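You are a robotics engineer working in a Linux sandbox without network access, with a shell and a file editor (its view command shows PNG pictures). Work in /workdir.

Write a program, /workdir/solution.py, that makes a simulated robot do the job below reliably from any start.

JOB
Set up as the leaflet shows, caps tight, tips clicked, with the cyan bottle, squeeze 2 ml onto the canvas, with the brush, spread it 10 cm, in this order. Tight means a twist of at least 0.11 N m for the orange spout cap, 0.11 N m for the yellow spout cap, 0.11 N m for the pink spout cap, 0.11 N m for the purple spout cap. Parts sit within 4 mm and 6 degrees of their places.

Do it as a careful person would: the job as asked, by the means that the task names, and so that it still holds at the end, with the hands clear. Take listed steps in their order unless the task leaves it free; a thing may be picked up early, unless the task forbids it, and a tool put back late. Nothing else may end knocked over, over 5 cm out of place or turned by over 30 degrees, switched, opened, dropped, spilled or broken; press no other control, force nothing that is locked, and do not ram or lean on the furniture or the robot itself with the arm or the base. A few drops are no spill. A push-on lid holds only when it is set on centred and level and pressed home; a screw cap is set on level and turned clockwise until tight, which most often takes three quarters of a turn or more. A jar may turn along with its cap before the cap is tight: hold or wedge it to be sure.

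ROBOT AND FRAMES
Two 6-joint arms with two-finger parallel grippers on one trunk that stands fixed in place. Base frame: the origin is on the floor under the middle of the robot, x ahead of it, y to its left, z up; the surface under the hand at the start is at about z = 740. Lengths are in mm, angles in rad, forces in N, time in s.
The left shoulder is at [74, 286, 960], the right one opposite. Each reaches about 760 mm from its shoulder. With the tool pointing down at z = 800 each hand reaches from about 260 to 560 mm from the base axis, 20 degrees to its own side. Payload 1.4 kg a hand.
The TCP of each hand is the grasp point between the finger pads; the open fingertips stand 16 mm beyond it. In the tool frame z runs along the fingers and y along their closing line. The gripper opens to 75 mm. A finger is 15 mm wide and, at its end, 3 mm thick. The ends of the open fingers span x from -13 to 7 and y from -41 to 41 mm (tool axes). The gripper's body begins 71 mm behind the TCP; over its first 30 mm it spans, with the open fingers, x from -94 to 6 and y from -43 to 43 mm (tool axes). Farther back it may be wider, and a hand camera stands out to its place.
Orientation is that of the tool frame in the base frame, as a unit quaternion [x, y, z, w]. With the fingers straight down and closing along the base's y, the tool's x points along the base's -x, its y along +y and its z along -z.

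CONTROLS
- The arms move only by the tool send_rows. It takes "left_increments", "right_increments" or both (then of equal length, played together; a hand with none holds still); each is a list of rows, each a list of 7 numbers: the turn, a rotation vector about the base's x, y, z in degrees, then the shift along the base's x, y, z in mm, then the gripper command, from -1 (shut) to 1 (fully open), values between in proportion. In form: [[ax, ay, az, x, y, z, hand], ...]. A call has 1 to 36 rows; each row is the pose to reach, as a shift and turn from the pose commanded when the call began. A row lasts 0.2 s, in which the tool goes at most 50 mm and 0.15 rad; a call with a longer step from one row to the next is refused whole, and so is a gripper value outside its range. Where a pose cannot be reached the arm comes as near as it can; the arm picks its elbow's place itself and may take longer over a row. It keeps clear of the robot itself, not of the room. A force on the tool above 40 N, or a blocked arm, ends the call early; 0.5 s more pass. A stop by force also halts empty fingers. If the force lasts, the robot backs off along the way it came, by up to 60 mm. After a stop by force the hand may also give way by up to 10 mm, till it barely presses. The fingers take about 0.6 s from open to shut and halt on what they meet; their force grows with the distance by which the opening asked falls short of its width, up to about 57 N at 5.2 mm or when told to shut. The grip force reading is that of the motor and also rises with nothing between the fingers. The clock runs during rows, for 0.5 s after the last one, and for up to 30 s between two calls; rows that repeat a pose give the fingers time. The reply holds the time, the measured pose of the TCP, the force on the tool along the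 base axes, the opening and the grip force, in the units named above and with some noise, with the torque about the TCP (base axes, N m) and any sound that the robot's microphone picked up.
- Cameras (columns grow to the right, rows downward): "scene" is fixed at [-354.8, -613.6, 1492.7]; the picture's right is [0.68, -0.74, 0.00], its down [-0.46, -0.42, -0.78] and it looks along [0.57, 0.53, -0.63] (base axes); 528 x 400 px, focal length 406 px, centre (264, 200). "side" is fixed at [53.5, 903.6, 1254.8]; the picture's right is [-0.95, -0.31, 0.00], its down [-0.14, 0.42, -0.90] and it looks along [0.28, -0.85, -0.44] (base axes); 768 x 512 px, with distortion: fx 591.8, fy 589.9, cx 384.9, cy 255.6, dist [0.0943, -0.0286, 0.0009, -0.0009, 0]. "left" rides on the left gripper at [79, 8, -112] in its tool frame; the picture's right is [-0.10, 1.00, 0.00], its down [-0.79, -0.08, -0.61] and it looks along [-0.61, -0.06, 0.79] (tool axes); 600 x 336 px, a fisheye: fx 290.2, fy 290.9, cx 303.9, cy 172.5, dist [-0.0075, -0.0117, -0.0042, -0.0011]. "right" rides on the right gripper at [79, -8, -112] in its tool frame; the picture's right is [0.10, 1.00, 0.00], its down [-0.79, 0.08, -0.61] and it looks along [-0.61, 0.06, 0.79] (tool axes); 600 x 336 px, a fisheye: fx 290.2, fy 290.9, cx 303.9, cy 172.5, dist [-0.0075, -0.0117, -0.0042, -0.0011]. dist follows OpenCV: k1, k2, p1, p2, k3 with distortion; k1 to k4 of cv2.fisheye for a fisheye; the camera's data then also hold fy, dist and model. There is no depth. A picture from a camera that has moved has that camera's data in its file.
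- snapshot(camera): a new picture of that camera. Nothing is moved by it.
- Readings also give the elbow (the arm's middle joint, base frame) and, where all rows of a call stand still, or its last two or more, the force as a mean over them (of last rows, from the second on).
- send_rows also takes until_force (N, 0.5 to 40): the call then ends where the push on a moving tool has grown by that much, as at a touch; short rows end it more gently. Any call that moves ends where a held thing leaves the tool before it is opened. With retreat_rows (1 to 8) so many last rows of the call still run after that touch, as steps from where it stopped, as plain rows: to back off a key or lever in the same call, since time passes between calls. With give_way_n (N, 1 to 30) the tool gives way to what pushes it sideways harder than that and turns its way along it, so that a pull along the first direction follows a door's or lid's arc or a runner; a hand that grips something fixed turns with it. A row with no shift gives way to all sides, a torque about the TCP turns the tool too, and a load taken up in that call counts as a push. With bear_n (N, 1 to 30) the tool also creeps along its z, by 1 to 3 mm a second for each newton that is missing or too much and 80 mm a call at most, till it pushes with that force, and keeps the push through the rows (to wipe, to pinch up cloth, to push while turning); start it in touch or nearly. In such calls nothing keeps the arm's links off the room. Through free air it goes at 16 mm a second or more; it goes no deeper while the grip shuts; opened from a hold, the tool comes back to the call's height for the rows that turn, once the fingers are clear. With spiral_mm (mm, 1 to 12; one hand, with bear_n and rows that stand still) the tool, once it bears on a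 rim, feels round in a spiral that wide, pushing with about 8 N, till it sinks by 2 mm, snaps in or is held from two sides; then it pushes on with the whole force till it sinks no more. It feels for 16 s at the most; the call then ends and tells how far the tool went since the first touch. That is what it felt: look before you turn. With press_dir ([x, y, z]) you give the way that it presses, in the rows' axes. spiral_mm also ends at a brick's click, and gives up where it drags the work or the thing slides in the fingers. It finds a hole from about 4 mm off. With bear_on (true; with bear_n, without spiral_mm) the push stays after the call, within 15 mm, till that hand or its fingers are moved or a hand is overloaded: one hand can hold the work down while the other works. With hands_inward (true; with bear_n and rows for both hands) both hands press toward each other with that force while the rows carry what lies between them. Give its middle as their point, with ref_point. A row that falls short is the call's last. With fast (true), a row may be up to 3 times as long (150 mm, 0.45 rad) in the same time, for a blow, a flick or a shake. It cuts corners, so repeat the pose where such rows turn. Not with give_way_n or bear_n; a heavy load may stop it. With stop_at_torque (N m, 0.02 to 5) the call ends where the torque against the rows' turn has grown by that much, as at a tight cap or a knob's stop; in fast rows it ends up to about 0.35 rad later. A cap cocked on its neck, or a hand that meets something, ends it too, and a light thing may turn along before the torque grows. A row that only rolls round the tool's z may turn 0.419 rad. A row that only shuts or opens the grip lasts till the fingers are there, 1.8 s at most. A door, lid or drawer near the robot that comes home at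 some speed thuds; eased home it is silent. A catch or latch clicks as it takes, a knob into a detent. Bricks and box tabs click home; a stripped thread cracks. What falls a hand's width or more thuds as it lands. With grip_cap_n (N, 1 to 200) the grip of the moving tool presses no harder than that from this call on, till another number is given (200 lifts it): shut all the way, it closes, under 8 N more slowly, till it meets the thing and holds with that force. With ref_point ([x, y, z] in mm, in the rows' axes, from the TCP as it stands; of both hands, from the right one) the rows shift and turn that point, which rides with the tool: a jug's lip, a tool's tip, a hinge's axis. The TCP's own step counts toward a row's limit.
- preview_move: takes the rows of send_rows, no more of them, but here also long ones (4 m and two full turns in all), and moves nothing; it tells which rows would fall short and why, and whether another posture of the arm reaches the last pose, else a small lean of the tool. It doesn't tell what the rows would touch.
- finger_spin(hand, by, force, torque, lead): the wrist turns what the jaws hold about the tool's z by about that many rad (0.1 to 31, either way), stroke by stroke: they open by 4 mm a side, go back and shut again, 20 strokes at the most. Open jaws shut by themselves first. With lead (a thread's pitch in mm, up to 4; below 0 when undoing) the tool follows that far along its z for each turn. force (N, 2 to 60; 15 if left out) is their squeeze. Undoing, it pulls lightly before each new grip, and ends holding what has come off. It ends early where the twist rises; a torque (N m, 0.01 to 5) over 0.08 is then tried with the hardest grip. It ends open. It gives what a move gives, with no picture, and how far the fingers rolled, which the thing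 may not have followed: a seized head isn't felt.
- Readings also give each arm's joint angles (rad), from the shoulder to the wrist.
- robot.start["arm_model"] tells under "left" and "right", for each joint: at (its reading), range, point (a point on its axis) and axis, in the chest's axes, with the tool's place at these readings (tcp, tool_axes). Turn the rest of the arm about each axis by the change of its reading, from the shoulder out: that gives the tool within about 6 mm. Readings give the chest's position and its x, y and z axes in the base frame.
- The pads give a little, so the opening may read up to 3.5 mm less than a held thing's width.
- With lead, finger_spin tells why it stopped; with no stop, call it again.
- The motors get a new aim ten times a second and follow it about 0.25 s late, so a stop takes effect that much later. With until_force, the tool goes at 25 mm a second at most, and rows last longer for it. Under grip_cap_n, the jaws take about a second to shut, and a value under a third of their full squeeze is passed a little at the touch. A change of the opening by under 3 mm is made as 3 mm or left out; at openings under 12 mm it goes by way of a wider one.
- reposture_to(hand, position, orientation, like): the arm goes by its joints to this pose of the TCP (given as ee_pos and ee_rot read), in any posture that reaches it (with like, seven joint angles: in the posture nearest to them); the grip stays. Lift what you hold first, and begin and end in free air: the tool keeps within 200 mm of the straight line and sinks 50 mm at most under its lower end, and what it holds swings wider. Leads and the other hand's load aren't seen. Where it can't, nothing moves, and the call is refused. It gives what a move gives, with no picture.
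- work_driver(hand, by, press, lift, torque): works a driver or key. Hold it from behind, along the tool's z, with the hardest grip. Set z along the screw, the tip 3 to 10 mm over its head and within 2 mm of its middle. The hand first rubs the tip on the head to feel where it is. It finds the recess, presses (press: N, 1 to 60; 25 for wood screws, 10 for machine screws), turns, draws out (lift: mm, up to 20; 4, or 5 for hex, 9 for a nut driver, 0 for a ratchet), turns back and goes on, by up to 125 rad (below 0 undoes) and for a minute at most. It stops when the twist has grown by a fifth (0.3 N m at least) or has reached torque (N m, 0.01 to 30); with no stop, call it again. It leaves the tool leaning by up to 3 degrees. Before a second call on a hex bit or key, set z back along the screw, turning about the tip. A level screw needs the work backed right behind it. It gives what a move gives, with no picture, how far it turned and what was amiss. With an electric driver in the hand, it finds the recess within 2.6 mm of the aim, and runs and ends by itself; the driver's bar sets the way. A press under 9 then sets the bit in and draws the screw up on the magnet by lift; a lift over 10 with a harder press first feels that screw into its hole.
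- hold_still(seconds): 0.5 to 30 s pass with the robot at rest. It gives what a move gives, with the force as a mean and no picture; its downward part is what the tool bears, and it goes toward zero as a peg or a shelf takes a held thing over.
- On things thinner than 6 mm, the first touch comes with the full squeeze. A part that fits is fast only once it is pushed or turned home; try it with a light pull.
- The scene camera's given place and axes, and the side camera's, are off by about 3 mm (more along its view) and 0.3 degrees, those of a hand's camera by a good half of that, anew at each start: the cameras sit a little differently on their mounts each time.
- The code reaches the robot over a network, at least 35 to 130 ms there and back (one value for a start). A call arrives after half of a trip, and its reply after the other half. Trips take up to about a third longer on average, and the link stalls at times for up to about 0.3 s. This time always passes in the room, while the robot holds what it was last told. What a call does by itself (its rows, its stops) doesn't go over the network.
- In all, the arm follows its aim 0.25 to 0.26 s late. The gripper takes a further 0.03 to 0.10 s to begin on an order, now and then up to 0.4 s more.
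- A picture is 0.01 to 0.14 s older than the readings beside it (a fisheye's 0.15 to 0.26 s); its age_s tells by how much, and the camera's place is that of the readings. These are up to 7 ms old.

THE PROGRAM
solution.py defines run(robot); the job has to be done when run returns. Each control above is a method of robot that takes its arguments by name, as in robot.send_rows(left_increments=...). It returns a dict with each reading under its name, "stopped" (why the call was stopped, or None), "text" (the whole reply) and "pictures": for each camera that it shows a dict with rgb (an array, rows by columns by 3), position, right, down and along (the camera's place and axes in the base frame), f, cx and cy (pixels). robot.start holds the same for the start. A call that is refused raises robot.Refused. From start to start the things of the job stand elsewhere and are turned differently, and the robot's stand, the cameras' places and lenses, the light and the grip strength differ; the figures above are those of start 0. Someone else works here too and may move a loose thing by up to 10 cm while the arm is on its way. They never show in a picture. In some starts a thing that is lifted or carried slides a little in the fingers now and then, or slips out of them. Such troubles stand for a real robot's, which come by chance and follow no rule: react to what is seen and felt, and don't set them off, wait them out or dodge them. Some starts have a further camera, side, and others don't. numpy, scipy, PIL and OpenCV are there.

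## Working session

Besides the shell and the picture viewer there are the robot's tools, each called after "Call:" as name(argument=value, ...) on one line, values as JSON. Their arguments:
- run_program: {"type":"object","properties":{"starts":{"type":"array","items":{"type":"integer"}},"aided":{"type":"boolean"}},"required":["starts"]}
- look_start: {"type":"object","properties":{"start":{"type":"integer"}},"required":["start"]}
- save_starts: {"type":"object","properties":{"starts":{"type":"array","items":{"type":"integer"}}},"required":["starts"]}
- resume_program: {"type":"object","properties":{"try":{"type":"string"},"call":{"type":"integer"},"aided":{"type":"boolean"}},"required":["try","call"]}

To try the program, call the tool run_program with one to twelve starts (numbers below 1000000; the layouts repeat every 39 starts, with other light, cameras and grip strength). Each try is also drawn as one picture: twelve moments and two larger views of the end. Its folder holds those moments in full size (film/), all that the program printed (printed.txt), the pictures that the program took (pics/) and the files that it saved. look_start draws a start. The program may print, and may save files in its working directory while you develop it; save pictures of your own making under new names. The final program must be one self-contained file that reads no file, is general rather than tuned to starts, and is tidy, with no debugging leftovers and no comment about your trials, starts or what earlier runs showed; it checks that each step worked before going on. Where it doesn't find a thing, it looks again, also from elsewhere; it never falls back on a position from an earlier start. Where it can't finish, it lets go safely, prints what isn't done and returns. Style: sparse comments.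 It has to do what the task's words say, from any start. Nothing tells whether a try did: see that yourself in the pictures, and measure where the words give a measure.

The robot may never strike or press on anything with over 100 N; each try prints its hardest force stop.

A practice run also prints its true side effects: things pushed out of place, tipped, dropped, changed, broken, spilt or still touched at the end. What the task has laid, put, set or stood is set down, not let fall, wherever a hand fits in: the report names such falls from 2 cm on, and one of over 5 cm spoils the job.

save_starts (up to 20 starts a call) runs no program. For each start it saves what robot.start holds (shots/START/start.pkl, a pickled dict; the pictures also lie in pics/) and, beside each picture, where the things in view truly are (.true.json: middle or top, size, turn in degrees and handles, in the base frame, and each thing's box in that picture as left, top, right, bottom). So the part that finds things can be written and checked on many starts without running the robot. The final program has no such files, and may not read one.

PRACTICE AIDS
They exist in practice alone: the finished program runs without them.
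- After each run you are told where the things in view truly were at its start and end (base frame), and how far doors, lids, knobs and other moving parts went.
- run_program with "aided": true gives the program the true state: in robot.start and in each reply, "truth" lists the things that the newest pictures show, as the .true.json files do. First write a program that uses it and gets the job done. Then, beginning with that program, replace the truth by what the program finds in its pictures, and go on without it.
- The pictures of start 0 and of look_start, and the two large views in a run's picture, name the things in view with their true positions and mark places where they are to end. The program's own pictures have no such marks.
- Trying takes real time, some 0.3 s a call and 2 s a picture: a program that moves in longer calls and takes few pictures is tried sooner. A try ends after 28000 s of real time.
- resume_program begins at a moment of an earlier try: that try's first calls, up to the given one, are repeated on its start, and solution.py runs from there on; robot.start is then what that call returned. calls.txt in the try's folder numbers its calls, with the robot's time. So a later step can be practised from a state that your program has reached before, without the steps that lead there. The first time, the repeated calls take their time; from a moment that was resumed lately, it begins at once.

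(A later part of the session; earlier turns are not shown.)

```bash
cd /workdir/w; cat src/c_things.py
```

```text
# ---------------------------------------------------------------- things

class Piece:
    """A convex body. Its paint names the layer that shows its outline; an inlay is a mark on another piece."""

    def __init__(self, points, paint=None, inlay=False):
        self.points, self.paint, self.inlay = np.asarray(points, float), paint, inlay
        self.planes = np.unique(ConvexHull(self.points).equations.round(5), axis=0)


def drum(low, low_radius, high, high_radius, paint=None, inlay=False):
    angle = np.arange(24) * np.pi / 12
    rings = [np.c_[r * np.cos(angle), r * np.sin(angle), np.full(24, z)] for z, r in ((low, low_radius), (high, high_radius))]
    return Piece(np.vstack(rings), paint, inlay)


def block(xs, ys, zs, paint=None):
    return Piece(grid(*(np.linspace(a, b, 2 + int(abs(b - a) // 40)) for a, b in (xs, ys)), zs), paint)


def oval_bar(sections, paint):
    angle = np.arange(12) * np.pi / 6
    return Piece(np.vstack([np.c_[np.full(12, x), wide * np.cos(angle), 7.5 + thick * np.sin(angle)]
                            for x, wide, thick in sections]), paint)


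def pieces_of(kind, paint):
    """A thing's origin is under its middle; that of the brush is under its neck, with x toward the bristles."""
    if kind == "riser":
        body = Piece(np.vstack([grid((-h, h), (-h, h), [z]) for h, z in ((21.75, 5.7), (17.1, 55), (17.05, 59.2), (16, 60))]), paint)
        foot = np.vstack([grid((h - 9.4, h), (h - 9.4, h), [z]) for h, z in ((22.3, 0.9), (21.75, 5.7))])
        return [body] + [Piece(foot * (x, y, 1), paint) for x, y in grid((1, -1), (1, -1))]
    if kind == "bottle":
        return [drum(2.1, 21.9, 81.2, 21.9, paint), drum(81.2, 21.9, 90.8, 14.4, paint), drum(90.8, 14.4, 94.4, 14.2, paint),
                drum(94.4, 11.8, 110, 11.8), drum(109.5, 9.3, 110, 9.3, paint, True)]
    if kind == "cap":
        return [drum(0.2, 16, 15.3, 16, paint), drum(15.3, 7.4, 29.3, 6.2, paint), drum(29.3, 3.3, 38.3, 2.9, paint),
                drum(38.3, 2.9, 40, 1.6, paint)]
    if kind == "tip":
        return [drum(0.2, 6.2, 15.5, 6.4, paint), drum(15.5, 6.4, 18.5, 4.3, paint)]
    if kind == "cup":
        return [drum(0, 20, 59.5, 25), drum(59.3, 23.5, 59.9, 23.5, paint, True)]
    if kind == "squeeze bottle":
        return [drum(0, 21, 84, 21, paint), drum(84, 21, 110, 19), drum(110, 16, 128, 16), drum(128, 4.5, 158, 2)]
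    if kind == "canvas":
        return [block((-63.1, 63.1), (-126.6, 126.6), (-0.5, 17.6), paint)]
    if kind == "brush":
        return [oval_bar([(-88, 4, 3), (-84, 8.5, 5), (-74, 11, 6), (-55, 12.2, 6.5), (-35, 11.2, 6.3), (0, 8.2, 5.5)], paint),
                oval_bar([(0, 8.2, 5.5), (34, 18.5, 6.5)], paint), oval_bar([(34, 20, 7.5), (70, 20, 7.5)], "yellow"),
                block((70, 122), (-19.5, 19.5), (2, 13))]
    if kind == "stand":
        return [block((-45, 45), (53, 75), (0, 50)), block((-45, 45), (-75, -53), (0, 50)), block((-28, 28), (-53, 53), (0, 8))]
    return [block((-87, 167), (-175, 175), (TABLE, MAT)), block((95, 167), (-175, 175), (MAT, RACK_TOP))]


class Thing:
    """A part of the kit. It rides on its carrier (the tray, a hand or another thing), if it has one."""

    def __init__(self, name, kind, paint=None, pieces=None):
        self.name, self.kind, self.paint = name, kind, paint
        self.pieces = pieces or pieces_of(kind, paint)
        self.points = np.vstack([piece.points for piece in self.pieces])
        self.middle = (self.points.min(0) + self.points.max(0)) / 2
        self.radius = norm(self.points - self.middle).max()
        self.carrier, self.local, self.doubt, self.home = None, None, None, None
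        self.level = TABLE + 50 * (kind == "canvas")
        self.fold = {"riser": 4, "canvas": 1, "brush": 1}.get(kind, 36)
        self.convincing = 0.3 if kind == "cup" else 0.45
        self.lost = True

    @property
    def pose(self):
        return self.local if self.carrier is None or self.local is None else self.carrier.pose @ self.local

    def put(self, pose, carrier=None):
        self.carrier, self.local = carrier, pose if carrier is None else inverse(carrier.pose) @ pose

    def rides_on(self, other):
        return self.carrier is other or isinstance(self.carrier, Thing) and self.carrier.rides_on(other)

    def hulls(self):
        return [apply(self.pose, piece.points) for piece in self.pieces]

    def balls(self):
        """Rows of centre and radius that roughly fill the thing."""
        low, high = self.points.min(0), self.points.max(0)
        counts = (high - low) // 44 * 2 + 1 + 2 * (np.arange(3) == 2)
        centres = low + (grid(*map(np.arange, counts)) + 0.5) / counts * (high - low)
        return np.c_[centres, np.maximum(-self.distance(centres, np.eye(4)), 0) + 6]

    def distance(self, points, pose=None):
        """How far points lie outside the thing; too little near its corners, and only rough when far."""
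        local = apply(inverse(self.pose if pose is None else pose), points)
        distance = norm(local - np.clip(local, self.points.min(0), self.points.max(0)))
        near = distance < 60
        inside = np.min([(local[near] @ piece.planes[:, :3].T + piece.planes[:, 3]).max(-1) for piece in self.pieces], 0)
        distance[near] = np.where(distance[near] > 0, np.maximum(inside, distance[near]), inside)
        return distance


def pierces(piece, eye, targets, grow, beyond):
    """Whether the rays from the eye to the targets (and on past them, with `beyond`) pass through a piece."""
    height = piece.planes[:, :3] @ eye + piece.planes[:, 3] - grow
    rate = (targets - eye) @ piece.planes[:, :3].T + 1e-12
    enter = np.where(rate < 0, -height / rate, 0.0).max(1)
    return (enter < np.where(rate > 0, -height / rate, np.inf).min(1)) & ((enter < 1) | beyond)


def outline(view, thing, pose, others=(), spacing=2.5):
    """Visible stretches of a thing's painted outline: (paint, points, outward normals, depth of paint) for each."""
    eye = apply(inverse(pose), view.eye)[0]
    distance = norm(thing.middle - eye)
    ahead = (thing.middle - eye) / distance
    across = np.linalg.svd(ahead[None])[2][1:]
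    pixel = distance / view.focal[0]
    near = []
    for other in others:
        there = inverse(other.pose) @ pose
        offset = apply(inverse(there), other.middle)[0] - eye
        if other is not thing and norm(np.cross(offset, ahead)) < other.radius + thing.radius * max(offset @ ahead / distance, 1):
            near += [(piece, there, piece.paint) for piece in other.pieces if not piece.inlay]
    stretches = []
    for piece in thing.pieces:
        depth = (piece.points - eye) @ ahead
        if piece.paint is None or depth.min() < 10 or piece.inlay and eye[2] - piece.points[0, 2] < 0.3 * distance:
            continue
        flat = ((piece.points - eye) @ across.T / depth[:, None] * distance).astype(np.float32)
        order = cv2.convexHull(flat, returnPoints=False)[:, 0]
        corners, loop = piece.points[np.r_[order, order[0]]], flat[np.r_[order, order[0]]]
        length = np.r_[0, np.cumsum(norm(np.diff(loop, axis=0)))]
        count = int(np.clip(length[-1] / pixel / spacing, 24 if thing.kind == "tip" and length[-1] > 50 else 8, 80))
        at = (np.arange(count) + 0.5) / count * length[-1]
        points = np.stack([np.interp(at, length, c) for c in corners.T], 1)
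        normals = np.cross(np.diff(corners, axis=0)[np.searchsorted(length, at) - 1], points - eye)
        normals *= np.sign((normals * (points - piece.points.mean(0))).sum(1))[:, None] / (norm(normals)[:, None] + 1e-9)
        outside = points + normals * pixel * 1.5
        shown = view.sees(apply(pose, outside)) & view.sees(apply(pose, points - normals * pixel * 1.5))
        for other in thing.pieces:
            if other is not piece and not other.inlay and not piece.inlay:
                shown &= ~pierces(other, eye, outside, 0.0, True)
        for other, there, paint in near:
            shown &= ~pierces(other, apply(there, eye)[0], apply(there, points + (eye - points) * 4 / distance),
                              0.5 * pixel, ALIKE.get(paint, paint) == ALIKE.get(piece.paint, piece.paint))
        if shown.any():
            width = 2 * cv2.contourArea(loop) / length[-1]
            stretches.append((piece.paint, points[shown], normals[shown], np.clip(0.35 * width, 1.5 * pixel, 12 * pixel)))
    return stretches


def contrast(view, stretches, poses):
    """The summed step of paint across an outline at each pose, and the number of its points."""
    total, count = np.zeros(poses.shape[:-2]), 0
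    for paint, points, normals, depth in stretches:
        pairs = view.project(apply(poses, np.vstack([points - normals * depth, points + normals * depth * 0.8])))
        inner, outer = np.split(view.sample(view.layer(paint), pairs), 2, -1)
        total, count = total + (inner - outer).sum(-1), count + len(points)
    return total, count


def likeness(thing, pose, views, others):
    """How well the pictures show a thing at a pose (up to 1), and on how many outline points that rests."""
    scores = np.array([contrast(view, outline(view, thing, pose, others), pose) for view in views], float)
    return scores[:, 0].sum() / max(scores[:, 1].sum(), 1), scores[:, 1].sum()


def thing_edges(view, thing, pose, others, reach):
    found = []
    for paint, points, normals, _ in outline(view, thing, pose, others):
        pixels = view.project(apply(pose, points))
        outward = view.project(apply(pose, points + normals)) - pixels
        outward /= norm(outward)[:, None] + 1e-9
        steps, share, clear = view.profiles(view.layer(paint), pixels, outward, reach + 2.5)
        if reach > 2.5 and paint != "hollow":
            offset, height, good = peaks(-ndimage.gaussian_filter1d(share, 2.0, order=1)[:, 4:-4], steps[4:-4])
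            good &= height > 0.06
        else:
            tint = view.profiles(view.tint(paint), pixels, outward, reach + 2.5)[1]
            offset, height, good = peaks(-ndimage.gaussian_filter1d(tint, 1.5, order=1)[:, 4:-4], steps[4:-4])
            good &= (share[:, :6].max(1) - share[:, -4:].min(1) > (0.1 if paint == "hollow" else 0.45))
        good &= clear[np.arange(len(good)), np.searchsorted(steps, offset + 1.5)]
        found.append(np.c_[points, pixels + (offset[:, None] + 0.35) * outward, outward][good])
    return np.vstack(found + [np.zeros((0, 7))])


def adjust(things, guesses, doubt, views, others, reaches=(6, 3, 2)):
    """Fits things and cameras together to the outlines in the views.

    The doubt covers the steps of the things, then those of the cameras. Gives all these poses and their covariance.
    """
    guesses = np.array([*guesses, *(view.pose for view in views)])
    steps, poses, covariance = np.zeros(len(doubt)), guesses, doubt
    for reach in reaches:
        sightings = [(i, j, view, thing_edges(view, thing, view.pose @ inverse(poses[j]) @ poses[i], others, reach))
                     for i, thing in enumerate(things) for j, view in enumerate(views, len(things))]
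        for _ in range(3):
            curvature, pull = np.zeros_like(doubt), np.zeros_like(steps)
            for i, j, view, edges in sightings:
                if len(edges) < 4:
                    continue
                pixels = view.project(apply(nudged(poses[i], PROBES), edges[:, :3]), poses[j])
                residuals = ((pixels - edges[:, 3:5]) * edges[:, 5:]).sum(-1)
                slope = np.zeros((len(edges), len(poses), 6))
                slope[:, i] = (residuals[1:] - residuals[0]).T / PROBES.sum(0)
                slope[:, j] = -slope[:, i] @ lever(poses[i, :3, 3] - poses[j, :3, 3])
                slope = slope.reshape(len(edges), -1)
                # Blur and shading grow and shift a whole outline by a part of a pixel.
                common = np.c_[np.full(len(edges), 0.35), 0.2 * edges[:, 5:]]
                noise = np.diag(0.7 ** 2 / robust(residuals[0], 0.35 * reach)) + common @ common.T
                weighted = np.linalg.solve(noise, slope).T
                curvature, pull = curvature + weighted @ slope, pull + weighted @ residuals[0]
            covariance = np.linalg.solve(np.eye(len(doubt)) + doubt @ curvature, doubt)
            steps = covariance @ (curvature @ steps - pull)
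            poses = nudged(guesses, steps.reshape(-1, 6))
    return poses, covariance


def fit_thing(thing, guess, doubt, views, others, reaches=(6, 3, 2)):
    """Refines one thing's pose; gives it with its covariance."""
    poses, covariance = adjust([thing], [guess], block_diag(doubt, *(view.doubt for view in views)), views, others, reaches)
    return poses[0], covariance[:6, :6]


def track(thing, doubt, views, others):
    """Searches widely around a thing's pose; gives the best one with its covariance."""
    outlines = [outline(view, thing, thing.pose, others, 5.0) for view in views]

    def score(steps):
        parts = [contrast(view, stretches, nudged(thing.pose, steps)) for view, stretches in zip(views, outlines)]
        return sum(total for total, _ in parts) / (3 + sum(count for _, count in parts))

    return fit_thing(thing, nudged(thing.pose, search(score, doubt, 400, 6)), doubt, views, others)


def resting(thing, slide):
    """The doubt of a thing that stands on a known level."""
    return spread((slide, slide, 0.3), (0.05, 0.05, 0.01 if thing.fold > 4 else 2 * slide))


HEADINGS = {"riser": np.arange(0, 90, 15), "canvas": np.arange(-30, 31, 6), "brush": np.arange(0, 360, 10)}


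def candidates(thing, view, level, others):
    """Places where a blob of the thing's paint might be the thing, as (place, radius of doubt)."""
    mask = (view.layer(thing.paint) > 0.6) & (view.clear > 0)
    mask &= view.silhouette([hull for other in others if other is not thing
                             and (other.paint == thing.paint or other.kind not in ("riser", "bottle", "cap", "tip"))
                             for hull in other.hulls()], 2) == 0
    mask = cv2.morphologyEx(mask.astype(np.uint8), cv2.MORPH_OPEN, np.ones((2, 2), np.uint8))
    painted = np.vstack([piece.points for piece in thing.pieces if piece.paint == thing.paint])
    _, _, stats, centres = cv2.connectedComponentsWithStats(mask)
    for area, centre in zip(stats[1:, 4], centres[1:]):
        place = view.on_level(centre, level + (painted[:, 2].min() + painted[:, 2].max()) / 2)
        if area >= 10 and norm(place - view.eye) < 900:
            pixels = view.project(painted + (place[0], place[1], level))
            ratio = area / max(cv2.contourArea(cv2.convexHull(pixels.astype(np.float32))), 1.0)
            if 0.2 < ratio < 3.5:
                yield place, 5 + thing.radius * (0.5 if 0.6 < ratio < 1.3 else 0.9)


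def find(thing, views, level, others, allowed):
    """The best sighting of a thing that stands on a level, as (likeness, pose, covariance); None if there is none."""
    best, tried, steps = None, [], grid(*[np.linspace(-1, 1, 15)] * 2)
    for view in views:
        for place, radius in candidates(thing, view, level, others):
            if not allowed(place) or any(norm(place[:2] - old) < 0.5 * thing.radius for old in tried):
                continue
            options = []
            for angle in HEADINGS.get(thing.kind, [0]):
                pose = shift(place[0], place[1], level) @ turn("z", angle * DEG)
                poses = shift(*(steps * radius).T) @ pose
                total, count = contrast(view, outline(view, thing, pose, others, 5.0), poses)
                options.append((total.max() / (count + 3), poses[total.argmax()]))
            score, pose = max(options, key=lambda option: option[0])
            if score < 0.25:
                continue
            pose = fit_thing(thing, pose, resting(thing, 10.0), [view], others, reaches=(8, 4))[0]
            pose, covariance = fit_thing(thing, pose, resting(thing, 10.0), views, others)
            score, count = likeness(thing, pose, views, others)
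            if score > 0.3:
                tried.append(pose[:2, 3])
            score *= count / (count + 5)
            if allowed(pose[:3, 3]) and (best is None or score > best[0]):
                best = score, pose, covariance
    return best


# The leaflet's pictures: place along its foot and up its face, half width and half height.
PRINTS = np.array([(150, 216, 40, 22), (50, 216, 40, 22), (-50, 218, 40, 24), (-150, 213, 32, 27), (152, 125, 32, 27),
                   (52, 125, 32, 27), (105, 44, 46, 34), (-98, 42, 52, 38), (105, 283, 100, 10)], float)


def find_leaflet(views, tray):
    """The pose of the middle of the leaflet's foot, from the ink of its pictures; None if they do not show."""
    ring = np.exp(1j * np.arange(12) * np.pi / 6)
    y, z = (PRINTS[:, None, k] + PRINTS[:, None, k + 2] * np.r_[0.65 * part, 1.3 * part]
            for k, part in enumerate((ring.real, ring.imag)))
    points = apply(turn("y", 30 * DEG), np.c_[0 * y.ravel(), y.ravel(), z.ravel()])
    papers = [np.log(view.layer("colour").min(2) + 0.05) for view in views]
    best = np.array([250.0, -20.0, 0.0])
    for counts, strides in ((8, 20, 4), (10, 10, 4)), ((4, 3, 4), (3, 3, 1)):
        places = best + grid(*(np.arange(-count, count + 1) for count in counts)) * strides
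        poses = tray @ shift(places[:, 0], places[:, 1], TABLE) @ turn("z", places[:, 2] * DEG)
        total, count = 0.0, 40.0
        for view, paper in zip(views, papers):
            pixels = view.project(apply(poses, points))
            inner, outer = np.split(view.sample(paper, pixels).reshape(len(poses), -1, 24), 2, -1)
            shown = np.minimum(*np.split(view.sample(view.clear, pixels, False).reshape(len(poses), -1, 24), 2, -1))
            total, count = total + (np.clip((outer - inner) / 0.25, -1, 1) * shown).sum((1, 2)), count + shown.sum((1, 2))
        index = (total / count).argmax()
        best = places[index]
    DEV.note("leaflet", best, (total / count)[index])  # dev
    return poses[index] if (total / count)[index] > 0.4 else None
```

```bash
cd /workdir/w; cat src/d_arm.py
```

```text
# ---------------------------------------------------------------- moving an arm

STIFFNESS = np.array([80.0, 80.0, 80.0, 10.0, 10.0, 10.0])
FRICTION = np.array([4.5, 11.0, -11.0, 9.0, -5.0, 4.5]) * 1e-3
FINGER_BALLS = np.array([(3.5, 1.5, 14.5, 2), (-4, 1.5, 12.5, 2), (2.5, 2.5, 3, 3), (-12, 2.5, 1, 3), (1.5, 4, -11, 5),
                         (-10, 4, -11, 5), (-22, 3, -12, 5), (-2, 8, -28, 10), (-28, 5, -28, 9), (-7, 13, -50, 16),
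                         (-35, 10, -52, 16), (-7, 13, -64, 16), (-55, 10, -64, 18)], float)
HAND_BALLS = np.vstack([np.c_[grid((-12, -44, -76), (-26, 0, 26), [-86]), np.full(9, 23)],
                        [(-44, 0, -115, 36), (-44, 0, -150, 38), (8, 0, -113, 13), (32, 0, -113, 12), (56, 0, -113, 12)]])


def ramp(length, stride):
    """Shares of a way for successive rows, easing in and out."""
    count = max(int(np.ceil(length / stride)), 1)
    speeds = np.r_[0.5, np.ones(count - 1), 0.5] if count < 3 else np.r_[0.35, 0.7, np.ones(count - 2), 0.65, 0.3]
    return np.cumsum(speeds) / speeds.sum()


class Arm:
    """One arm. Its joints are springs with friction, so a force is made by aiming them past their goals."""

    def __init__(self, robot, calibration, side):
        self.robot, self.calibration, self.side = robot, calibration, side
        self.read(robot.start)
        self.goal, self.aim, self.opening = self.q, self.q, self.gap
        self.drift, self.trim, self.bias, self.bare_bias = np.zeros((4, 6))
        self.force = np.zeros(3)
        self.held, self.grasp, self.seen, self.held_gap, self.heard = None, None, None, 0.0, ""

    def read(self, reply):
        pose = rigid(reply[self.side + "_ee_pos"], Rotation.from_quat(reply[self.side + "_ee_rot"]).as_matrix())
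        self.q = solve_joints(inverse(FEET[self.side]) @ pose)
        self.gap, self.squeeze = reply[self.side + "_finger_gap"], reply[self.side + "_grip_force"]

    @property
    def pose(self):
        return self.calibration.tool(self.side, self.q, self.drift, self.trim)

    @property
    def target(self):
        return self.calibration.tool(self.side, self.goal, self.drift, self.trim)

    def motors(self, poses):
        return self.calibration.motors(self.side, poses, self.drift, self.trim)

    def fingers(self):
        """The fingers as a thing that hides others; they are as dark as a hollow."""
        fingers = Thing("fingers", "fingers", pieces=[Piece(hull, "hollow") for hull in finger_hulls(self.gap)])
        fingers.put(self.pose)
        return fingers

    def balls(self, q, gap, load=True):
        """Centres and radii of balls that cover the fingers, the hand, what it holds, and the arm."""
        frames = links(q + self.calibration.joint_error(self.side, q, 0.0) + self.trim)
        shoulder, elbow, pitch, yaw, tool = (self.calibration.foot(self.side) @ frame for frame in frames)
        finger = FINGER_BALLS + (0, gap / 2, 0, 0)
        hand = np.vstack([np.stack([finger, finger * (1, -1, 1, 1)], 1).reshape(-1, 4), HAND_BALLS,
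                          np.r_[self.calibration.mount(self.side)[:3, 3], 18]])
        if load and self.held is not None:
            filling = self.held.balls()
            hand = np.vstack([hand, np.c_[apply(self.held.local, filling[:, :3]), filling[:, 3]]])
        centres = [apply(tool, hand[:, :3]), apply(yaw, [(0, 0, 0), (0, 0, 35)]),
                   apply(pitch, [(0, 0, 0)]), apply(elbow @ turn("y", q[..., 2] - np.pi / 2), grid((0, 60, 120, 180), [0], [50])),
                   apply(shoulder @ turn("y", q[..., 1]), grid([0], [0], (140, 200, 264)))]
        return np.concatenate(centres, -2), np.r_[hand[:, 3], np.full(10, 45.0)]

    def windup(self, q, force):
        """How far the aims must lead the joints for the tool to exert a force."""
        places = links(q[..., None, :] + np.vstack([np.zeros(6), np.eye(6) * 1e-5]))[-1][..., :3, 3]
        return ((places[..., 1:, :] - places[..., :1, :]) * force[..., None, :]).sum(-1) / 1e-2 / STIFFNESS

    def play(self, path, opening=None, force=None, rest=0, shake=0.0, **options):
        """Goes through joint angles, one set a row; tells whether it got through.

        Opening and force may be given for each row; a single force is built up evenly on the way.
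        """
        path, force = np.array(path), self.force if force is None else np.asarray(force, float)
        if joint_room(path).min() < min(joint_room(self.goal), 0) - 0.01:
            raise Failed("a place is out of reach")
        forces = force if force.ndim > 1 else np.linspace(self.force, force, len(path) + 1)[1:]
        openings = np.broadcast_to(self.opening if opening is None else opening, len(path))
        rows = np.c_[path + self.windup(path, forces) + self.bias + shake, openings]
        for q in path:
            self.drift, self.goal = np.clip(self.drift + (q - self.goal) / 0.0016, -1, 1), q
        self.force = forces[-1]
        return self.send(np.vstack([rows] + [rows[-1]] * rest), **options)

    def send(self, wanted, **options):
        """Sends rows of joint aims and opening, split where a step is too long."""
        rows, last = [], self.aim
        for aim, opening in zip(np.clip(wanted[:, :6], JOINT_LOW - 0.03, JOINT_HIGH + 0.03), wanted[:, 6]):
            step = difference(*links(np.array([aim, last]))[-1])
            count = 1 + int(max(norm(step[:3]) / 47, norm(step[3:]) / 0.14))
            rows += [np.r_[between, opening] for between in np.linspace(last, aim, count + 1)[1:]]
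            last = aim
        self.heard = ""
        through = all(self.call(part, **options) for part in np.array_split(np.array(rows), 1 + (len(rows) - 1) // 36))
        if not through:
            # A stop resets the robot's aim; the arm shows the new one once it is shaken to rest.
            self.goal, self.aim, self.force = self.q, self.q + self.bias, np.zeros(3)
            shake = np.outer(np.r_[np.linspace(2.3, 0.5, 8) * (-1) ** np.arange(8), 0], FRICTION)
            self.call(np.c_[self.aim + shake, np.full(len(shake), 0 if self.held else self.gap + 4)])
            self.goal, self.aim = self.q, self.q + self.bias
        if self.held and self.gap < 0.6 * self.held_gap:
            thing, pose = self.held, self.held.pose
            self.forget(shift(*pose[:2, 3], thing.level) @ turn("z", heading(pose)))
            thing.lost = True
            raise Failed(f"the {thing.name} slipped from the fingers")
        return through

    def call(self, rows, **options):
        steps = difference(links(rows[:, :6])[-1], links(self.aim)[-1])
        increments = np.c_[steps[:, 3:] / DEG, steps[:, :3], np.clip(rows[:, 6] / 37.5 - 1, -1, 1)]
        try:
            reply = self.robot.send_rows(**{self.side + "_increments": increments.tolist()}, **options)
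        except self.robot.Refused as refusal:
            self.goal, self.force = self.q, np.zeros(3)
            raise Failed(f"a move was refused: {refusal}") from refusal
        self.read(reply)
        self.aim, self.opening = rows[-1, :6], rows[-1, 6]
        self.heard += " ".join(line for line in reply["text"].splitlines() if line.startswith("heard"))
        DEV.sent(self, reply, options)  # dev
        return not reply["stopped"]

    def follow(self, corners, stride=36.0, **options):
        """Goes straight in joint space from corner to corner."""
        corners = np.vstack([self.goal, corners])
        length = np.r_[0, np.cumsum(joint_way(corners[:-1], corners[1:]) + 1e-6)]
        at = ramp(length[-1], stride) * length[-1]
        return self.play(np.stack([np.interp(at, length, c) for c in corners.T], 1), **options)

    def glide(self, pose, stride=12.0, **options):
        """Goes straight to a pose."""
        step = difference(pose, self.target)
        shares = ramp(max(norm(step[:3]), 250 * norm(step[3:])), stride)
        return self.play(self.motors(nudged(self.target, shares[:, None] * step)), **options)

    def wiggle(self, path, amplitudes):
        """Goes along a path with a shake that takes the friction out of the joints."""
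        shake = np.outer(np.r_[amplitudes * (-1) ** np.arange(len(path)), 0], FRICTION)
        through = self.play(np.vstack([path, path[-1]]), shake=shake)
        self.drift = np.zeros(6)
        return through

    def settle(self, pose):
        """Comes to rest at a near pose, and learns from the miss."""
        self.drift = np.zeros(6)
        want = self.motors(pose)
        lead = int(joint_way(self.goal, want) / 10)
        path = np.vstack([np.linspace(self.goal, want, lead + 2)[1:], np.tile(want, (10, 1))])
        if self.wiggle(path, np.r_[np.zeros(lead), np.linspace(2.3, 0.5, 11)]):
            miss = difference(pose, self.pose)
            DEV.note("settle", miss * (1, 1, 1, 1000, 1000, 1000))  # dev
            if norm(miss[:3]) < 20:
                self.bias = self.bias + np.interp(norm(miss[:2]), (0.8, 2.5), (0.3, 0.8)) * (want - self.q)

    def take(self, thing, local):
        thing.carrier, thing.local = self, local
        self.held, self.grasp, self.seen, self.held_gap, self.bare_bias = thing, local, None, self.gap, self.bias

    def forget(self, pose, carrier=None):
        """Notes that the held thing is now at a pose of its own."""
        self.held.put(pose, carrier)
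        self.held.doubt = resting(self.held, 2.0)
        self.held, self.bias = None, self.bare_bias

    def grip(self, opening, squeeze=None):
        return self.send(np.r_[self.aim, opening][None], **({} if squeeze is None else {"grip_cap_n": squeeze}))


def joint_way(a, b):
    """About how far the hand goes between two sets of joint angles."""
    return norm((a - b) * (450, 400, 350, 330, 330, 300))
```

```bash
cd /workdir/w; cat src/e_world.py
```

```text
# ---------------------------------------------------------------- what is known of the room

PARKED = {"left": np.array([0.35, 0.0, 1.6, 1.25, 0.0, 0.0]), "right": np.array([-0.15, 0.0, 1.6, 1.25, 0.0, 0.0])}
SURVEY = {"left": [(290, 90, 960, -35, -5), (290, 240, 960, -20, -8), (280, 380, 960, 10, -8), (420, 250, 960, -60, 25),
                   (380, 160, 940, -10, 15)],
          "right": [(290, -90, 975, 35, -3), (280, -270, 975, 20, -5), (270, -400, 975, -10, -5), (440, -320, 975, 0, 12),
                    (430, -230, 975, 65, 25), (400, -160, 975, 10, 15)]}


def postures():
    """Many tool poses from the arm's foot, from which to choose one to look from."""
    q = np.random.default_rng(2).uniform((-1.3, -0.6, 0.6, -0.6, -1.1, -1.6), (1.3, 1.3, 2.4, 1.45, 1.1, 1.6), (150000, 6))
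    tools = links(q[joint_room(q) > 0.06])[-1]
    return tools[(tools[:, 0, 3] > 130) & (np.abs(tools[:, 2, 3] - 50) < 150) & (tools[:, 2, 2] < -0.3)]


POSTURES = postures()


def crowding(clearance):
    return np.where(clearance > 0, (7 / (np.abs(clearance) + 1.5)) ** 2, np.inf)


class World:
    """The arms, the things, and the ways of looking at them and of moving among them."""

    def __init__(self, robot):
        self.robot, self.calibration = robot, Calibration()
        self.arms = [Arm(robot, self.calibration, side) for side in FEET]
        self.tray = Thing("tray", "tray")
        self.tray.put(self.calibration.tray())
        self.canvas, self.brush = Thing("canvas", "canvas", "marble"), Thing("brush", "brush", "orange")
        self.cyan, self.cup = Thing("cyan bottle", "squeeze bottle", "teal"), Thing("drip cup", "cup", "hollow")
        self.risers = [Thing("riser", "riser", "sky") for _ in FRAMES]
        self.bottles, self.caps, self.tips = ([Thing(f"{colour} {kind}", kind, colour) for colour in COLOURS]
                                              for kind in ("bottle", "cap", "tip"))
        self.things = [self.canvas, self.brush, *self.risers, self.cyan, *self.bottles, self.cup, *self.caps, *self.tips]
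        self.fixtures = [self.tray]
        self.plate = Thing("base plate", "room", pieces=[block((-90, 172), (-445, 445), (790, 862))])
        self.plate.put(np.eye(4))
        self.room = [self.plate]
        self.white = {}

    def other(self, arm):
        return self.arms[arm is self.arms[0]]

    def solids(self, *without):
        return [thing for thing in self.fixtures + self.things if thing.local is not None
                and not any(thing is left or thing.rides_on(left) for left in without)]

    def standing(self, *without):
        """What may hide a thing in a picture."""
        return ([thing for thing in self.solids(*without) if thing in self.fixtures or not thing.lost]
                + [self.plate] + [arm.fingers() for arm in self.arms])

    def on_table(self, place):
        x, y = apply(inverse(self.tray.pose), place)[0, :2]
        return -215 < x < 340 and abs(y) < 700 and not (-80 < x < 175 and abs(y) < 170)

    # Looking

    def look(self, arm):
        """Takes a picture and learns from the tray in it where the camera is."""
        picture = self.robot.snapshot(camera=arm.side)["pictures"][arm.side]
        arm.q = solve_joints(inverse(FEET[arm.side]) @ View.stated_pose(picture) @ inverse(MOUNTS[arm.side]))
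        view = View(picture, *self.calibration.expect(arm.side, arm.q, arm.drift))
        view.arm, view.q, view.drift = arm, arm.q, arm.drift
        view.clear &= 1 - view.silhouette(finger_hulls(arm.gap), 3, self.calibration.mount(arm.side))
        centres, radii = (rows[2 * len(FINGER_BALLS):] for rows in self.other(arm).balls(self.other(arm).q, 0, False))
        for pixel, size in zip(view.project(centres), radii / norm(centres - view.eye) * view.focal[0]):
            cv2.circle(view.clear, tuple(map(int, pixel)), int(1.1 * size) + 2, 0, -1)
        view.white = self.white.get(arm.side, view.white)
        view.placed = self.place_view(view)
        if view.placed:
            arm.trim = self.calibration.trim(arm.side, arm.q, arm.drift, view.pose)
            if arm.side not in self.white and view.balance(apply(self.tray.pose, BARE_TABLE)):
                self.white[arm.side] = view.white
        else:
            view.pose = arm.pose @ self.calibration.mount(arm.side)
            view.doubt = spread(0.7, 0.15)
        DEV.viewed(self, view)  # dev
        return view

    def place_view(self, view):
        """Fits a view to the tray, which may have slid; tells whether that worked."""
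        calibration, tray, state = self.calibration, self.tray.pose, (view.arm.side, view.q, view.drift)
        hidden = view.silhouette([hull for thing in self.solids() + [self.other(view.arm).fingers()]
                                  if thing is not self.tray and norm(thing.pose[:2, 3] - view.eye[:2]) < 700 for hull in thing.hulls()], 2)
        saved = calibration.covariance.copy()
        best = None
        for slide in (0, 4, 50):
            calibration.loosen_tray(slide, slide / 5)
            view.pose, view.doubt = calibration.expect(*state)
            vague = view.doubt.diagonal()[:3].max() > 3 ** 2 or view.doubt.diagonal()[3:].max() > (0.7 * DEG) ** 2
            start = None
            if view.doubt.diagonal()[:3].max() > 12 ** 2 or view.doubt.diagonal()[3:].max() > (1.2 * DEG) ** 2:
                start = nudged(view.pose, search(lambda x: tray_match(view, tray, nudged(view.pose, x), hidden), view.doubt))
            fit = fit_camera(view, tray, start, hidden, (8, 5, 3, 2) if vague else (5, 3, 2))
            if fit is None:
                break
            step = difference(fit[0], view.pose)
            surprise = step @ np.linalg.solve(view.doubt, step)
            DEV.note("tray", slide, fit[3], surprise, step * (1, 1, 1, 57.3, 57.3, 57.3))  # dev
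            if fit[3] > (0.7 if slide > 10 else 0.55) and surprise < 25:
                best = fit
                break
        if best is None:
            calibration.covariance = saved
            view.pose, view.doubt = calibration.expect(*state)
            return False
        view.doubt = np.linalg.inv(np.linalg.inv(view.doubt) + best[1]) + spread(0.15, 0.03)
        view.pose = calibration.learn(*state, *best[:3])
        self.tray.put(calibration.tray())
        return True

    def seek(self, thing, views, within=np.inf):
        """Searches the views for a thing, near its last place if asked; tells whether it was found."""
        others = self.standing(thing)

        def allowed(place):
            return (self.on_table(place) and (thing.local is None or norm(place - thing.pose[:3, 3]) < within)
                    and all(other.distance(place[None] + (0, 0, 8))[0] > 4 for other in others))

        found = find(thing, views, thing.level, others, allowed)
        DEV.note("seek", thing.name, found and (round(float(found[0]), 2), found[1][:3, 3]))  # dev
        if found is None or found[0] < thing.convincing:
            return False
        thing.put(found[1])
        thing.doubt, thing.lost = found[2], False
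        return True

    def refit(self, thing, view, slide=4.0, wide=False):
        """Measures a standing thing anew. Gives None if it is out of sight, else whether it is there."""
        others = self.standing(thing)
        doubt = resting(thing, slide)
        pose, doubt = track(thing, doubt, [view], others) if wide else fit_thing(thing, thing.pose, doubt, [view], others)
        score, count = likeness(thing, pose, [view], others)
        DEV.note("refit", thing.name, score, count, difference(pose, thing.pose) * (1, 1, 1, 57.3, 57.3, 57.3), np.sqrt(doubt.diagonal()[:2]))  # dev
        if count < 10:
            return None
        if score < thing.convincing:
            return False
        thing.put(pose, thing.carrier)
        thing.doubt, thing.lost = doubt, False
        return True

    def gauge(self, doubts, views):
        """Measures things together with the cameras; each has its own doubt against what carries it."""
        things = list(doubts)
        owners = things + [view.arm for view in views]
        poses = [thing.pose for thing in things] + [view.pose for view in views]
        chain = np.eye(6 * len(owners)).reshape(len(owners), 6, -1)
        for i, thing in enumerate(things):
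            if thing.carrier in owners:
                j = owners.index(thing.carrier)
                chain[i] += lever(poses[i][:3, 3] - poses[j][:3, 3]) @ chain[j]
                if j >= len(things):
                    poses[i] = poses[j] @ inverse(self.calibration.mount(thing.carrier.side)) @ thing.local
        chain = chain.reshape(6 * len(owners), -1)
        doubt = chain @ block_diag(*doubts.values(), *(view.doubt for view in views)) @ chain.T
        found, covariance = adjust(things, poses[:len(things)], doubt, views, self.standing())
        for i, owner in enumerate(owners): DEV.note("   gauge", getattr(owner, "name", None) or owner.side, difference(found[i], poses[i]) * D6, np.sqrt(covariance.diagonal()[6 * i:6 * i + 6]) * D6)  # dev
        for view, pose in zip(views, found[len(things):]):
            view.pose, view.arm.trim = pose, self.calibration.trim(view.arm.side, view.q, view.drift, pose)
        for thing, pose in zip(things, found):
            thing.put(pose, thing.carrier)
        for view in views: DEV.draw(self, view, "gauge", things)  # dev

    def look_both(self, arm):
        """A view from the other hand and one from this one, both placed against the tray as it is now."""
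        first, tray = self.look(self.other(arm)), self.tray.pose
        second = self.look(arm)
        if first.placed:
            first.pose = self.tray.pose @ inverse(tray) @ first.pose
        return [first, second]

    def review(self, view):
        """Checks the loose things in a view and follows those that have been moved."""
        for thing in self.things:
            if thing.carrier is None and not thing.lost and norm(thing.pose[:3, 3] - view.eye) < 480:
                score, count = likeness(thing, thing.pose, [view], self.standing(thing))
                if count >= 16 and score < 0.6 * thing.convincing and self.refit(thing, view) is False:
                    thing.lost = True
        for thing in self.things:
            if thing.lost:
                self.seek(thing, [view], 140)

    def viewpoints(self, arm, middle, without, floor, across=False, margin=0.0):
        """Joint angles from which the hand's camera has a free sight of a place, the best first.

        It looks from above, or else across the other camera's line of sight. With a margin, that much around
        the place must be clear of the other hand and of its load.
        """
        partner, mount = self.other(arm), self.calibration.mount(arm.side)
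        tools = np.vstack([arm.target[None], self.calibration.foot(arm.side) @ POSTURES])
        x, y, z = apply(inverse(tools @ mount), middle)[:, 0].T
        good = (np.abs(x) < 0.8 * z) & (y > -0.42 * z) & (y * z < 0.6 * x ** 2 - 0.25 * z ** 2) & (z > 170)
        good &= tools[:, 2, 3] > floor
        q, eyes, aside = arm.motors(tools[good]), (tools[good] @ mount)[:, :3, 3], (x / z)[good]
        reach = norm(eyes - middle)
        rays = (middle - eyes) / reach[:, None]
        way = joint_way(q, arm.goal)
        cost = reach / 100 + np.abs(aside) + way / 400 + (way > 5) + 0.25 * (q[:, 4:] ** 2).sum(1)
        if across:
            sight = middle - (partner.pose @ self.calibration.mount(partner.side))[:3, 3]
            cost += 2.5 / (norm(np.cross(rays, sight / norm(sight))) + 0.01) + 4 * (rays[:, 2] + 0.5) ** 2
        else:
            cost += 4 * (1 + rays[:, 2])
        centres, radii = partner.balls(partner.q, partner.gap, margin > 0)
        along = (centres - middle) @ rays.T
        gaps = np.sqrt(np.maximum(norm(centres - middle)[:, None] ** 2 - np.minimum(along, 0) ** 2, 0)) - radii[:, None]
        cost += np.interp(gaps.min(0), (-3, 4 + margin, 12 + margin), (6, 1, 0))
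        best = np.argsort(np.where(joint_room(q) > 0.03, cost, np.inf))[:400]
        q, eyes, cost = q[best], eyes[best], cost[best]
        rays, reach = rays[best], reach[best]  # dev
        for other in self.solids(*self.arms, *without) + self.room[:2]:
            start, ends = apply(inverse(other.pose), middle)[0], apply(inverse(other.pose), eyes)
            for grow, price in (4.0, 4.0), (15.0, 1.0):
                cost += price * np.any([pierces(piece, start, ends, grow, False) for piece in other.pieces], 0)
        roomy = self.clearance(arm, q, 30, partner=across or partner.held is not None) > 20 if len(q) else []
        DEV.note("   viewpoints", arm.side, across, len(q), np.sum(roomy), np.sort(cost[roomy])[:3], rays[roomy][cost[roomy].argmin()] if np.any(roomy) else "", reach[roomy][cost[roomy].argmin()] if np.any(roomy) else "")  # dev
        return q[roomy][np.argsort(cost[roomy])]

    def nearest(self, place):
        return min(self.arms, key=lambda arm: norm(FEET[arm.side][:3, 3] - place))

    def look_at(self, place, without=(), floor=TABLE + 185):
        """Looks at a place from above with a free hand, the nearer if it can; gives None if neither can."""
        for arm in self.nearest(place), self.other(self.nearest(place)):
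            for choice in self.viewpoints(arm, place, without, floor)[:1] if arm.held is None else ():
                self.travel(arm, choice, 10)
                view = self.look(arm)
                self.review(view)
                return view
        return None

    def inspect(self, thing, slide=4.0):
        """Looks at a thing from above and measures it; tells whether it is there."""
        view = self.look_at(apply(thing.pose, thing.middle)[0], (thing,), thing.level + 185)
        there = None if view is None else self.refit(thing, view, slide)
        thing.lost = thing.lost if there is None else not there
        return not thing.lost

    def hunt(self, thing, looks=30):
        """Looks for a lost thing, first around its last place and then all over the table."""
        places = apply(self.tray.pose, grid(np.arange(-170, 300, 90), np.arange(-630, 631, 90), [TABLE]))
        last = self.tray.pose[:3, 3] + (0, -250, TABLE) if thing.local is None else thing.pose[:3, 3]
        places = np.vstack([last, places[np.argsort(norm(places - last))]])
        for _ in range(looks):
            if len(places) == 0:
                break
            view = self.look_at(places[0] + (0, 0, 10), (thing,), TABLE + 210)
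            places = places[1:]
            if view is not None:
                if (not thing.lost or self.seek(thing, [view])) and self.inspect(thing):
                    return True
                hidden = view.silhouette([hull for other in self.standing(thing, self.tray) for hull in other.hulls()], 4)
                seen = view.sees(places) & (view.sample(hidden, view.project(places), False) == 0) if len(places) else []
                places = places[~(seen & (norm(places - view.eye) < 340))] if len(places) else places
        return False

    def locate(self, thing, accuracy=2.0):
        """Makes sure of a loose thing's place, and looks for others that have gone missing."""
        for other in self.things:
            if other.lost and other.local is not None and other is not thing and not self.hunt(other, 4):
                other.local = None
        if not thing.lost and thing.doubt[:2, :2].trace() > accuracy ** 2:
            self.inspect(thing)
        if thing.lost and not self.hunt(thing):
            raise Failed(f"the {thing.name} was not found")

    def watch(self, worker, middle, without, across=True, margin=0.0):
        """Brings the free hand's camera to where it sees what the working hand does at a place."""
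        arm = self.other(worker)
        for choice in self.viewpoints(arm, middle, without, TABLE + 130, across, margin)[:60:20]:
            corners = self.route(arm, choice, arm.gap)[1] if joint_way(arm.goal, choice) > 5 else ()
            if corners is not None:
                if len(corners):
                    self.go(arm, corners, 10)
                return True
        return False

    def survey(self):
        """Calibrates both hands on the tray and finds the things."""
        views = []
        for arm in self.arms:
            self.go(arm, PARKED[arm.side], 10, 0)
        for swing in 0, 15, -15:
            for arm in self.arms:
                if arm.side not in self.white:
                    for x, y, z, azimuth, tilt in SURVEY[arm.side]:
                        self.go(arm, arm.motors(hand_pose((x, y, z), (azimuth + swing) * DEG, (tilt + abs(swing) / 2) * DEG)))
                        views.append(self.look(arm))
                    self.go(arm, PARKED[arm.side], rest=0)
        if len(self.white) < 2:
            raise Failed("the tray was not found")
        for view in views:
            view.white, view.cache = self.white[view.arm.side], {}
            view.placed = view.placed or self.place_view(view)
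        for view in views:
            view.pose, view.doubt = self.calibration.expect(view.arm.side, view.q, view.drift)
            fit = fit_camera(view, self.tray.pose)
            if fit is not None and fit[3] > 0.55:
                view.pose = fit[0]
        self.furnish(find_leaflet(views + [View(self.robot.start["pictures"]["scene"])], self.tray.pose))
        for thing in self.things:
            self.seek(thing, views)
        self.locate(self.canvas, np.inf)
        stand = Thing("stand", "stand")
        stand.put(self.canvas.pose @ shift(0, 0, -50))
        self.fixtures.append(stand)
        for thing in self.things:
            if thing.lost:
                self.hunt(thing, 12)
        DEV.surveyed(self, views)  # dev

    def furnish(self, foot):
        """Adds the side wall and the leaflet; an unseen leaflet is given all the room behind the rack."""
        half = 360 if foot is None else 235
        wedge = Piece([(x, y, z) for y in (-half, half) for x, z in ((-6, 0), (146, 268), (280, 0), (280, 268))])
        leaflet, wall = Thing("leaflet", "room", pieces=[wedge]), Thing("wall", "room", pieces=[block((-300, 500), (-800, -720), (TABLE, 1400))])
        leaflet.put(self.tray.pose @ shift(185, 0, TABLE) if foot is None else foot)
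        wall.put(self.tray.pose)
        self.room += [leaflet, wall]

    # Moving

    def clearance(self, arm, q, gap, without=(), load=True, partner=True):
        """The least distance between the arm and the room, for each set of joint angles."""
        centres, radii = arm.balls(q, gap, load)
        above = centres[..., 2] - radii - TABLE
        # The fingertips may go right down to the table.
        above[..., :8] += 12
        least = above.min(-1)
        low, high = centres.min((0, 1)) - 90, centres.max((0, 1)) + 90
        for thing in self.solids(arm, *without) + self.room:
            middle = apply(thing.pose, thing.middle)[0]
            if norm(middle - np.clip(middle, low, high)) < thing.radius:
                least = np.minimum(least, (thing.distance(centres) - radii).min(-1))
        if partner:
            there, sizes = self.other(arm).balls(self.other(arm).q, self.other(arm).gap)
            apart = cdist(centres.reshape(-1, 3), there[18:]) - sizes[18:]
            least = np.minimum(least, (apart.min(1).reshape(centres.shape[:2]) - radii).min(-1) - 30)
        return least

    def route(self, arm, goal, gap):
        """A short and roomy way in joint space: its cost beyond that of the straight way, and its corners."""
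        ends = np.array([arm.goal, goal])
        poses = self.calibration.tool(arm.side, ends)
        upright = arm.held is not None and lean(poses @ arm.held.local).max() < 8 * DEG
        inward = (FEET[arm.side][:3, 3] - poses[:, :3, 3]) * (1, 1, 0)
        inward /= norm(inward)[:, None]
        rng = np.random.default_rng(1)
        lifts = grid((0, 35, 80, 130), (0, 35, 80, 130))
        plain = np.zeros((len(lifts), 2, 3))
        plain[..., 2] = lifts
        varied = rng.uniform(0, 120, (40, 2, 1)) * inward + rng.uniform((-25, -25, 20), (25, 25, 220), (40, 2, 3))
        best = np.inf, None
        for offsets in (plain, varied):
            vias = np.clip(arm.motors(shift(*np.moveaxis(offsets, -1, 0)) @ poses), JOINT_LOW + 0.02, JOINT_HIGH - 0.02)
            for pair in vias:
                corners = np.vstack([ends[0], pair, ends[1]])
                length = np.r_[0, np.cumsum(joint_way(corners[:-1], corners[1:]) + 1e-6)]
                if length[-1] / 100 > best[0]:
                    continue
                at = np.linspace(0, length[-1], 3 + int(length[-1] / 22))[1:-1]
                q = np.stack([np.interp(at, length, c) for c in corners.T], 1)
                allowance = np.clip(18 - 0.3 * np.minimum(at, length[-1] - at), 0, None)
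                cost = length[-1] / 100 + 3 * crowding(self.clearance(arm, q, gap) - 10 + allowance).max()
                if upright:
                    cost += (lean(self.calibration.tool(arm.side, q) @ arm.held.local).max() / (14 * DEG)) ** 4
                if cost < best[0]:
                    best = cost, corners[1:]
            if best[0] < joint_way(*ends) / 100 + 4:
                break
        return best[0] - joint_way(*ends) / 100, best[1]

    def travel(self, arm, goal, opening=None, insist=True, rest=1):
        """Takes an arm to joint angles. With `insist`, the other arm is parked if it is in the way."""
        if joint_way(arm.goal, goal) < 5:
            return
        other, gap = self.other(arm), max(arm.gap, opening or 0)
        insist = insist and other.held is None and joint_way(other.goal, PARKED[other.side]) > 20
        crowded = insist and self.clearance(arm, goal[None], gap, [self.tray, *self.things])[0] < 25
        cost, corners = (np.inf, None) if crowded else self.route(arm, goal, gap)
        if insist and cost > 6:
            self.travel(other, PARKED[other.side], insist=False, rest=0)
            cost, corners = self.route(arm, goal, gap)
        if corners is None:
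            raise Failed("no free way for the arm")
        self.go(arm, corners, opening, rest)

    def go(self, arm, corners, opening=None, rest=1):
        arm.trim = np.zeros(6)
        if not arm.follow(corners, 40.0 if arm.held is None else 30.0, opening=opening, rest=rest):
            raise Failed("the arm was stopped on its way")
```

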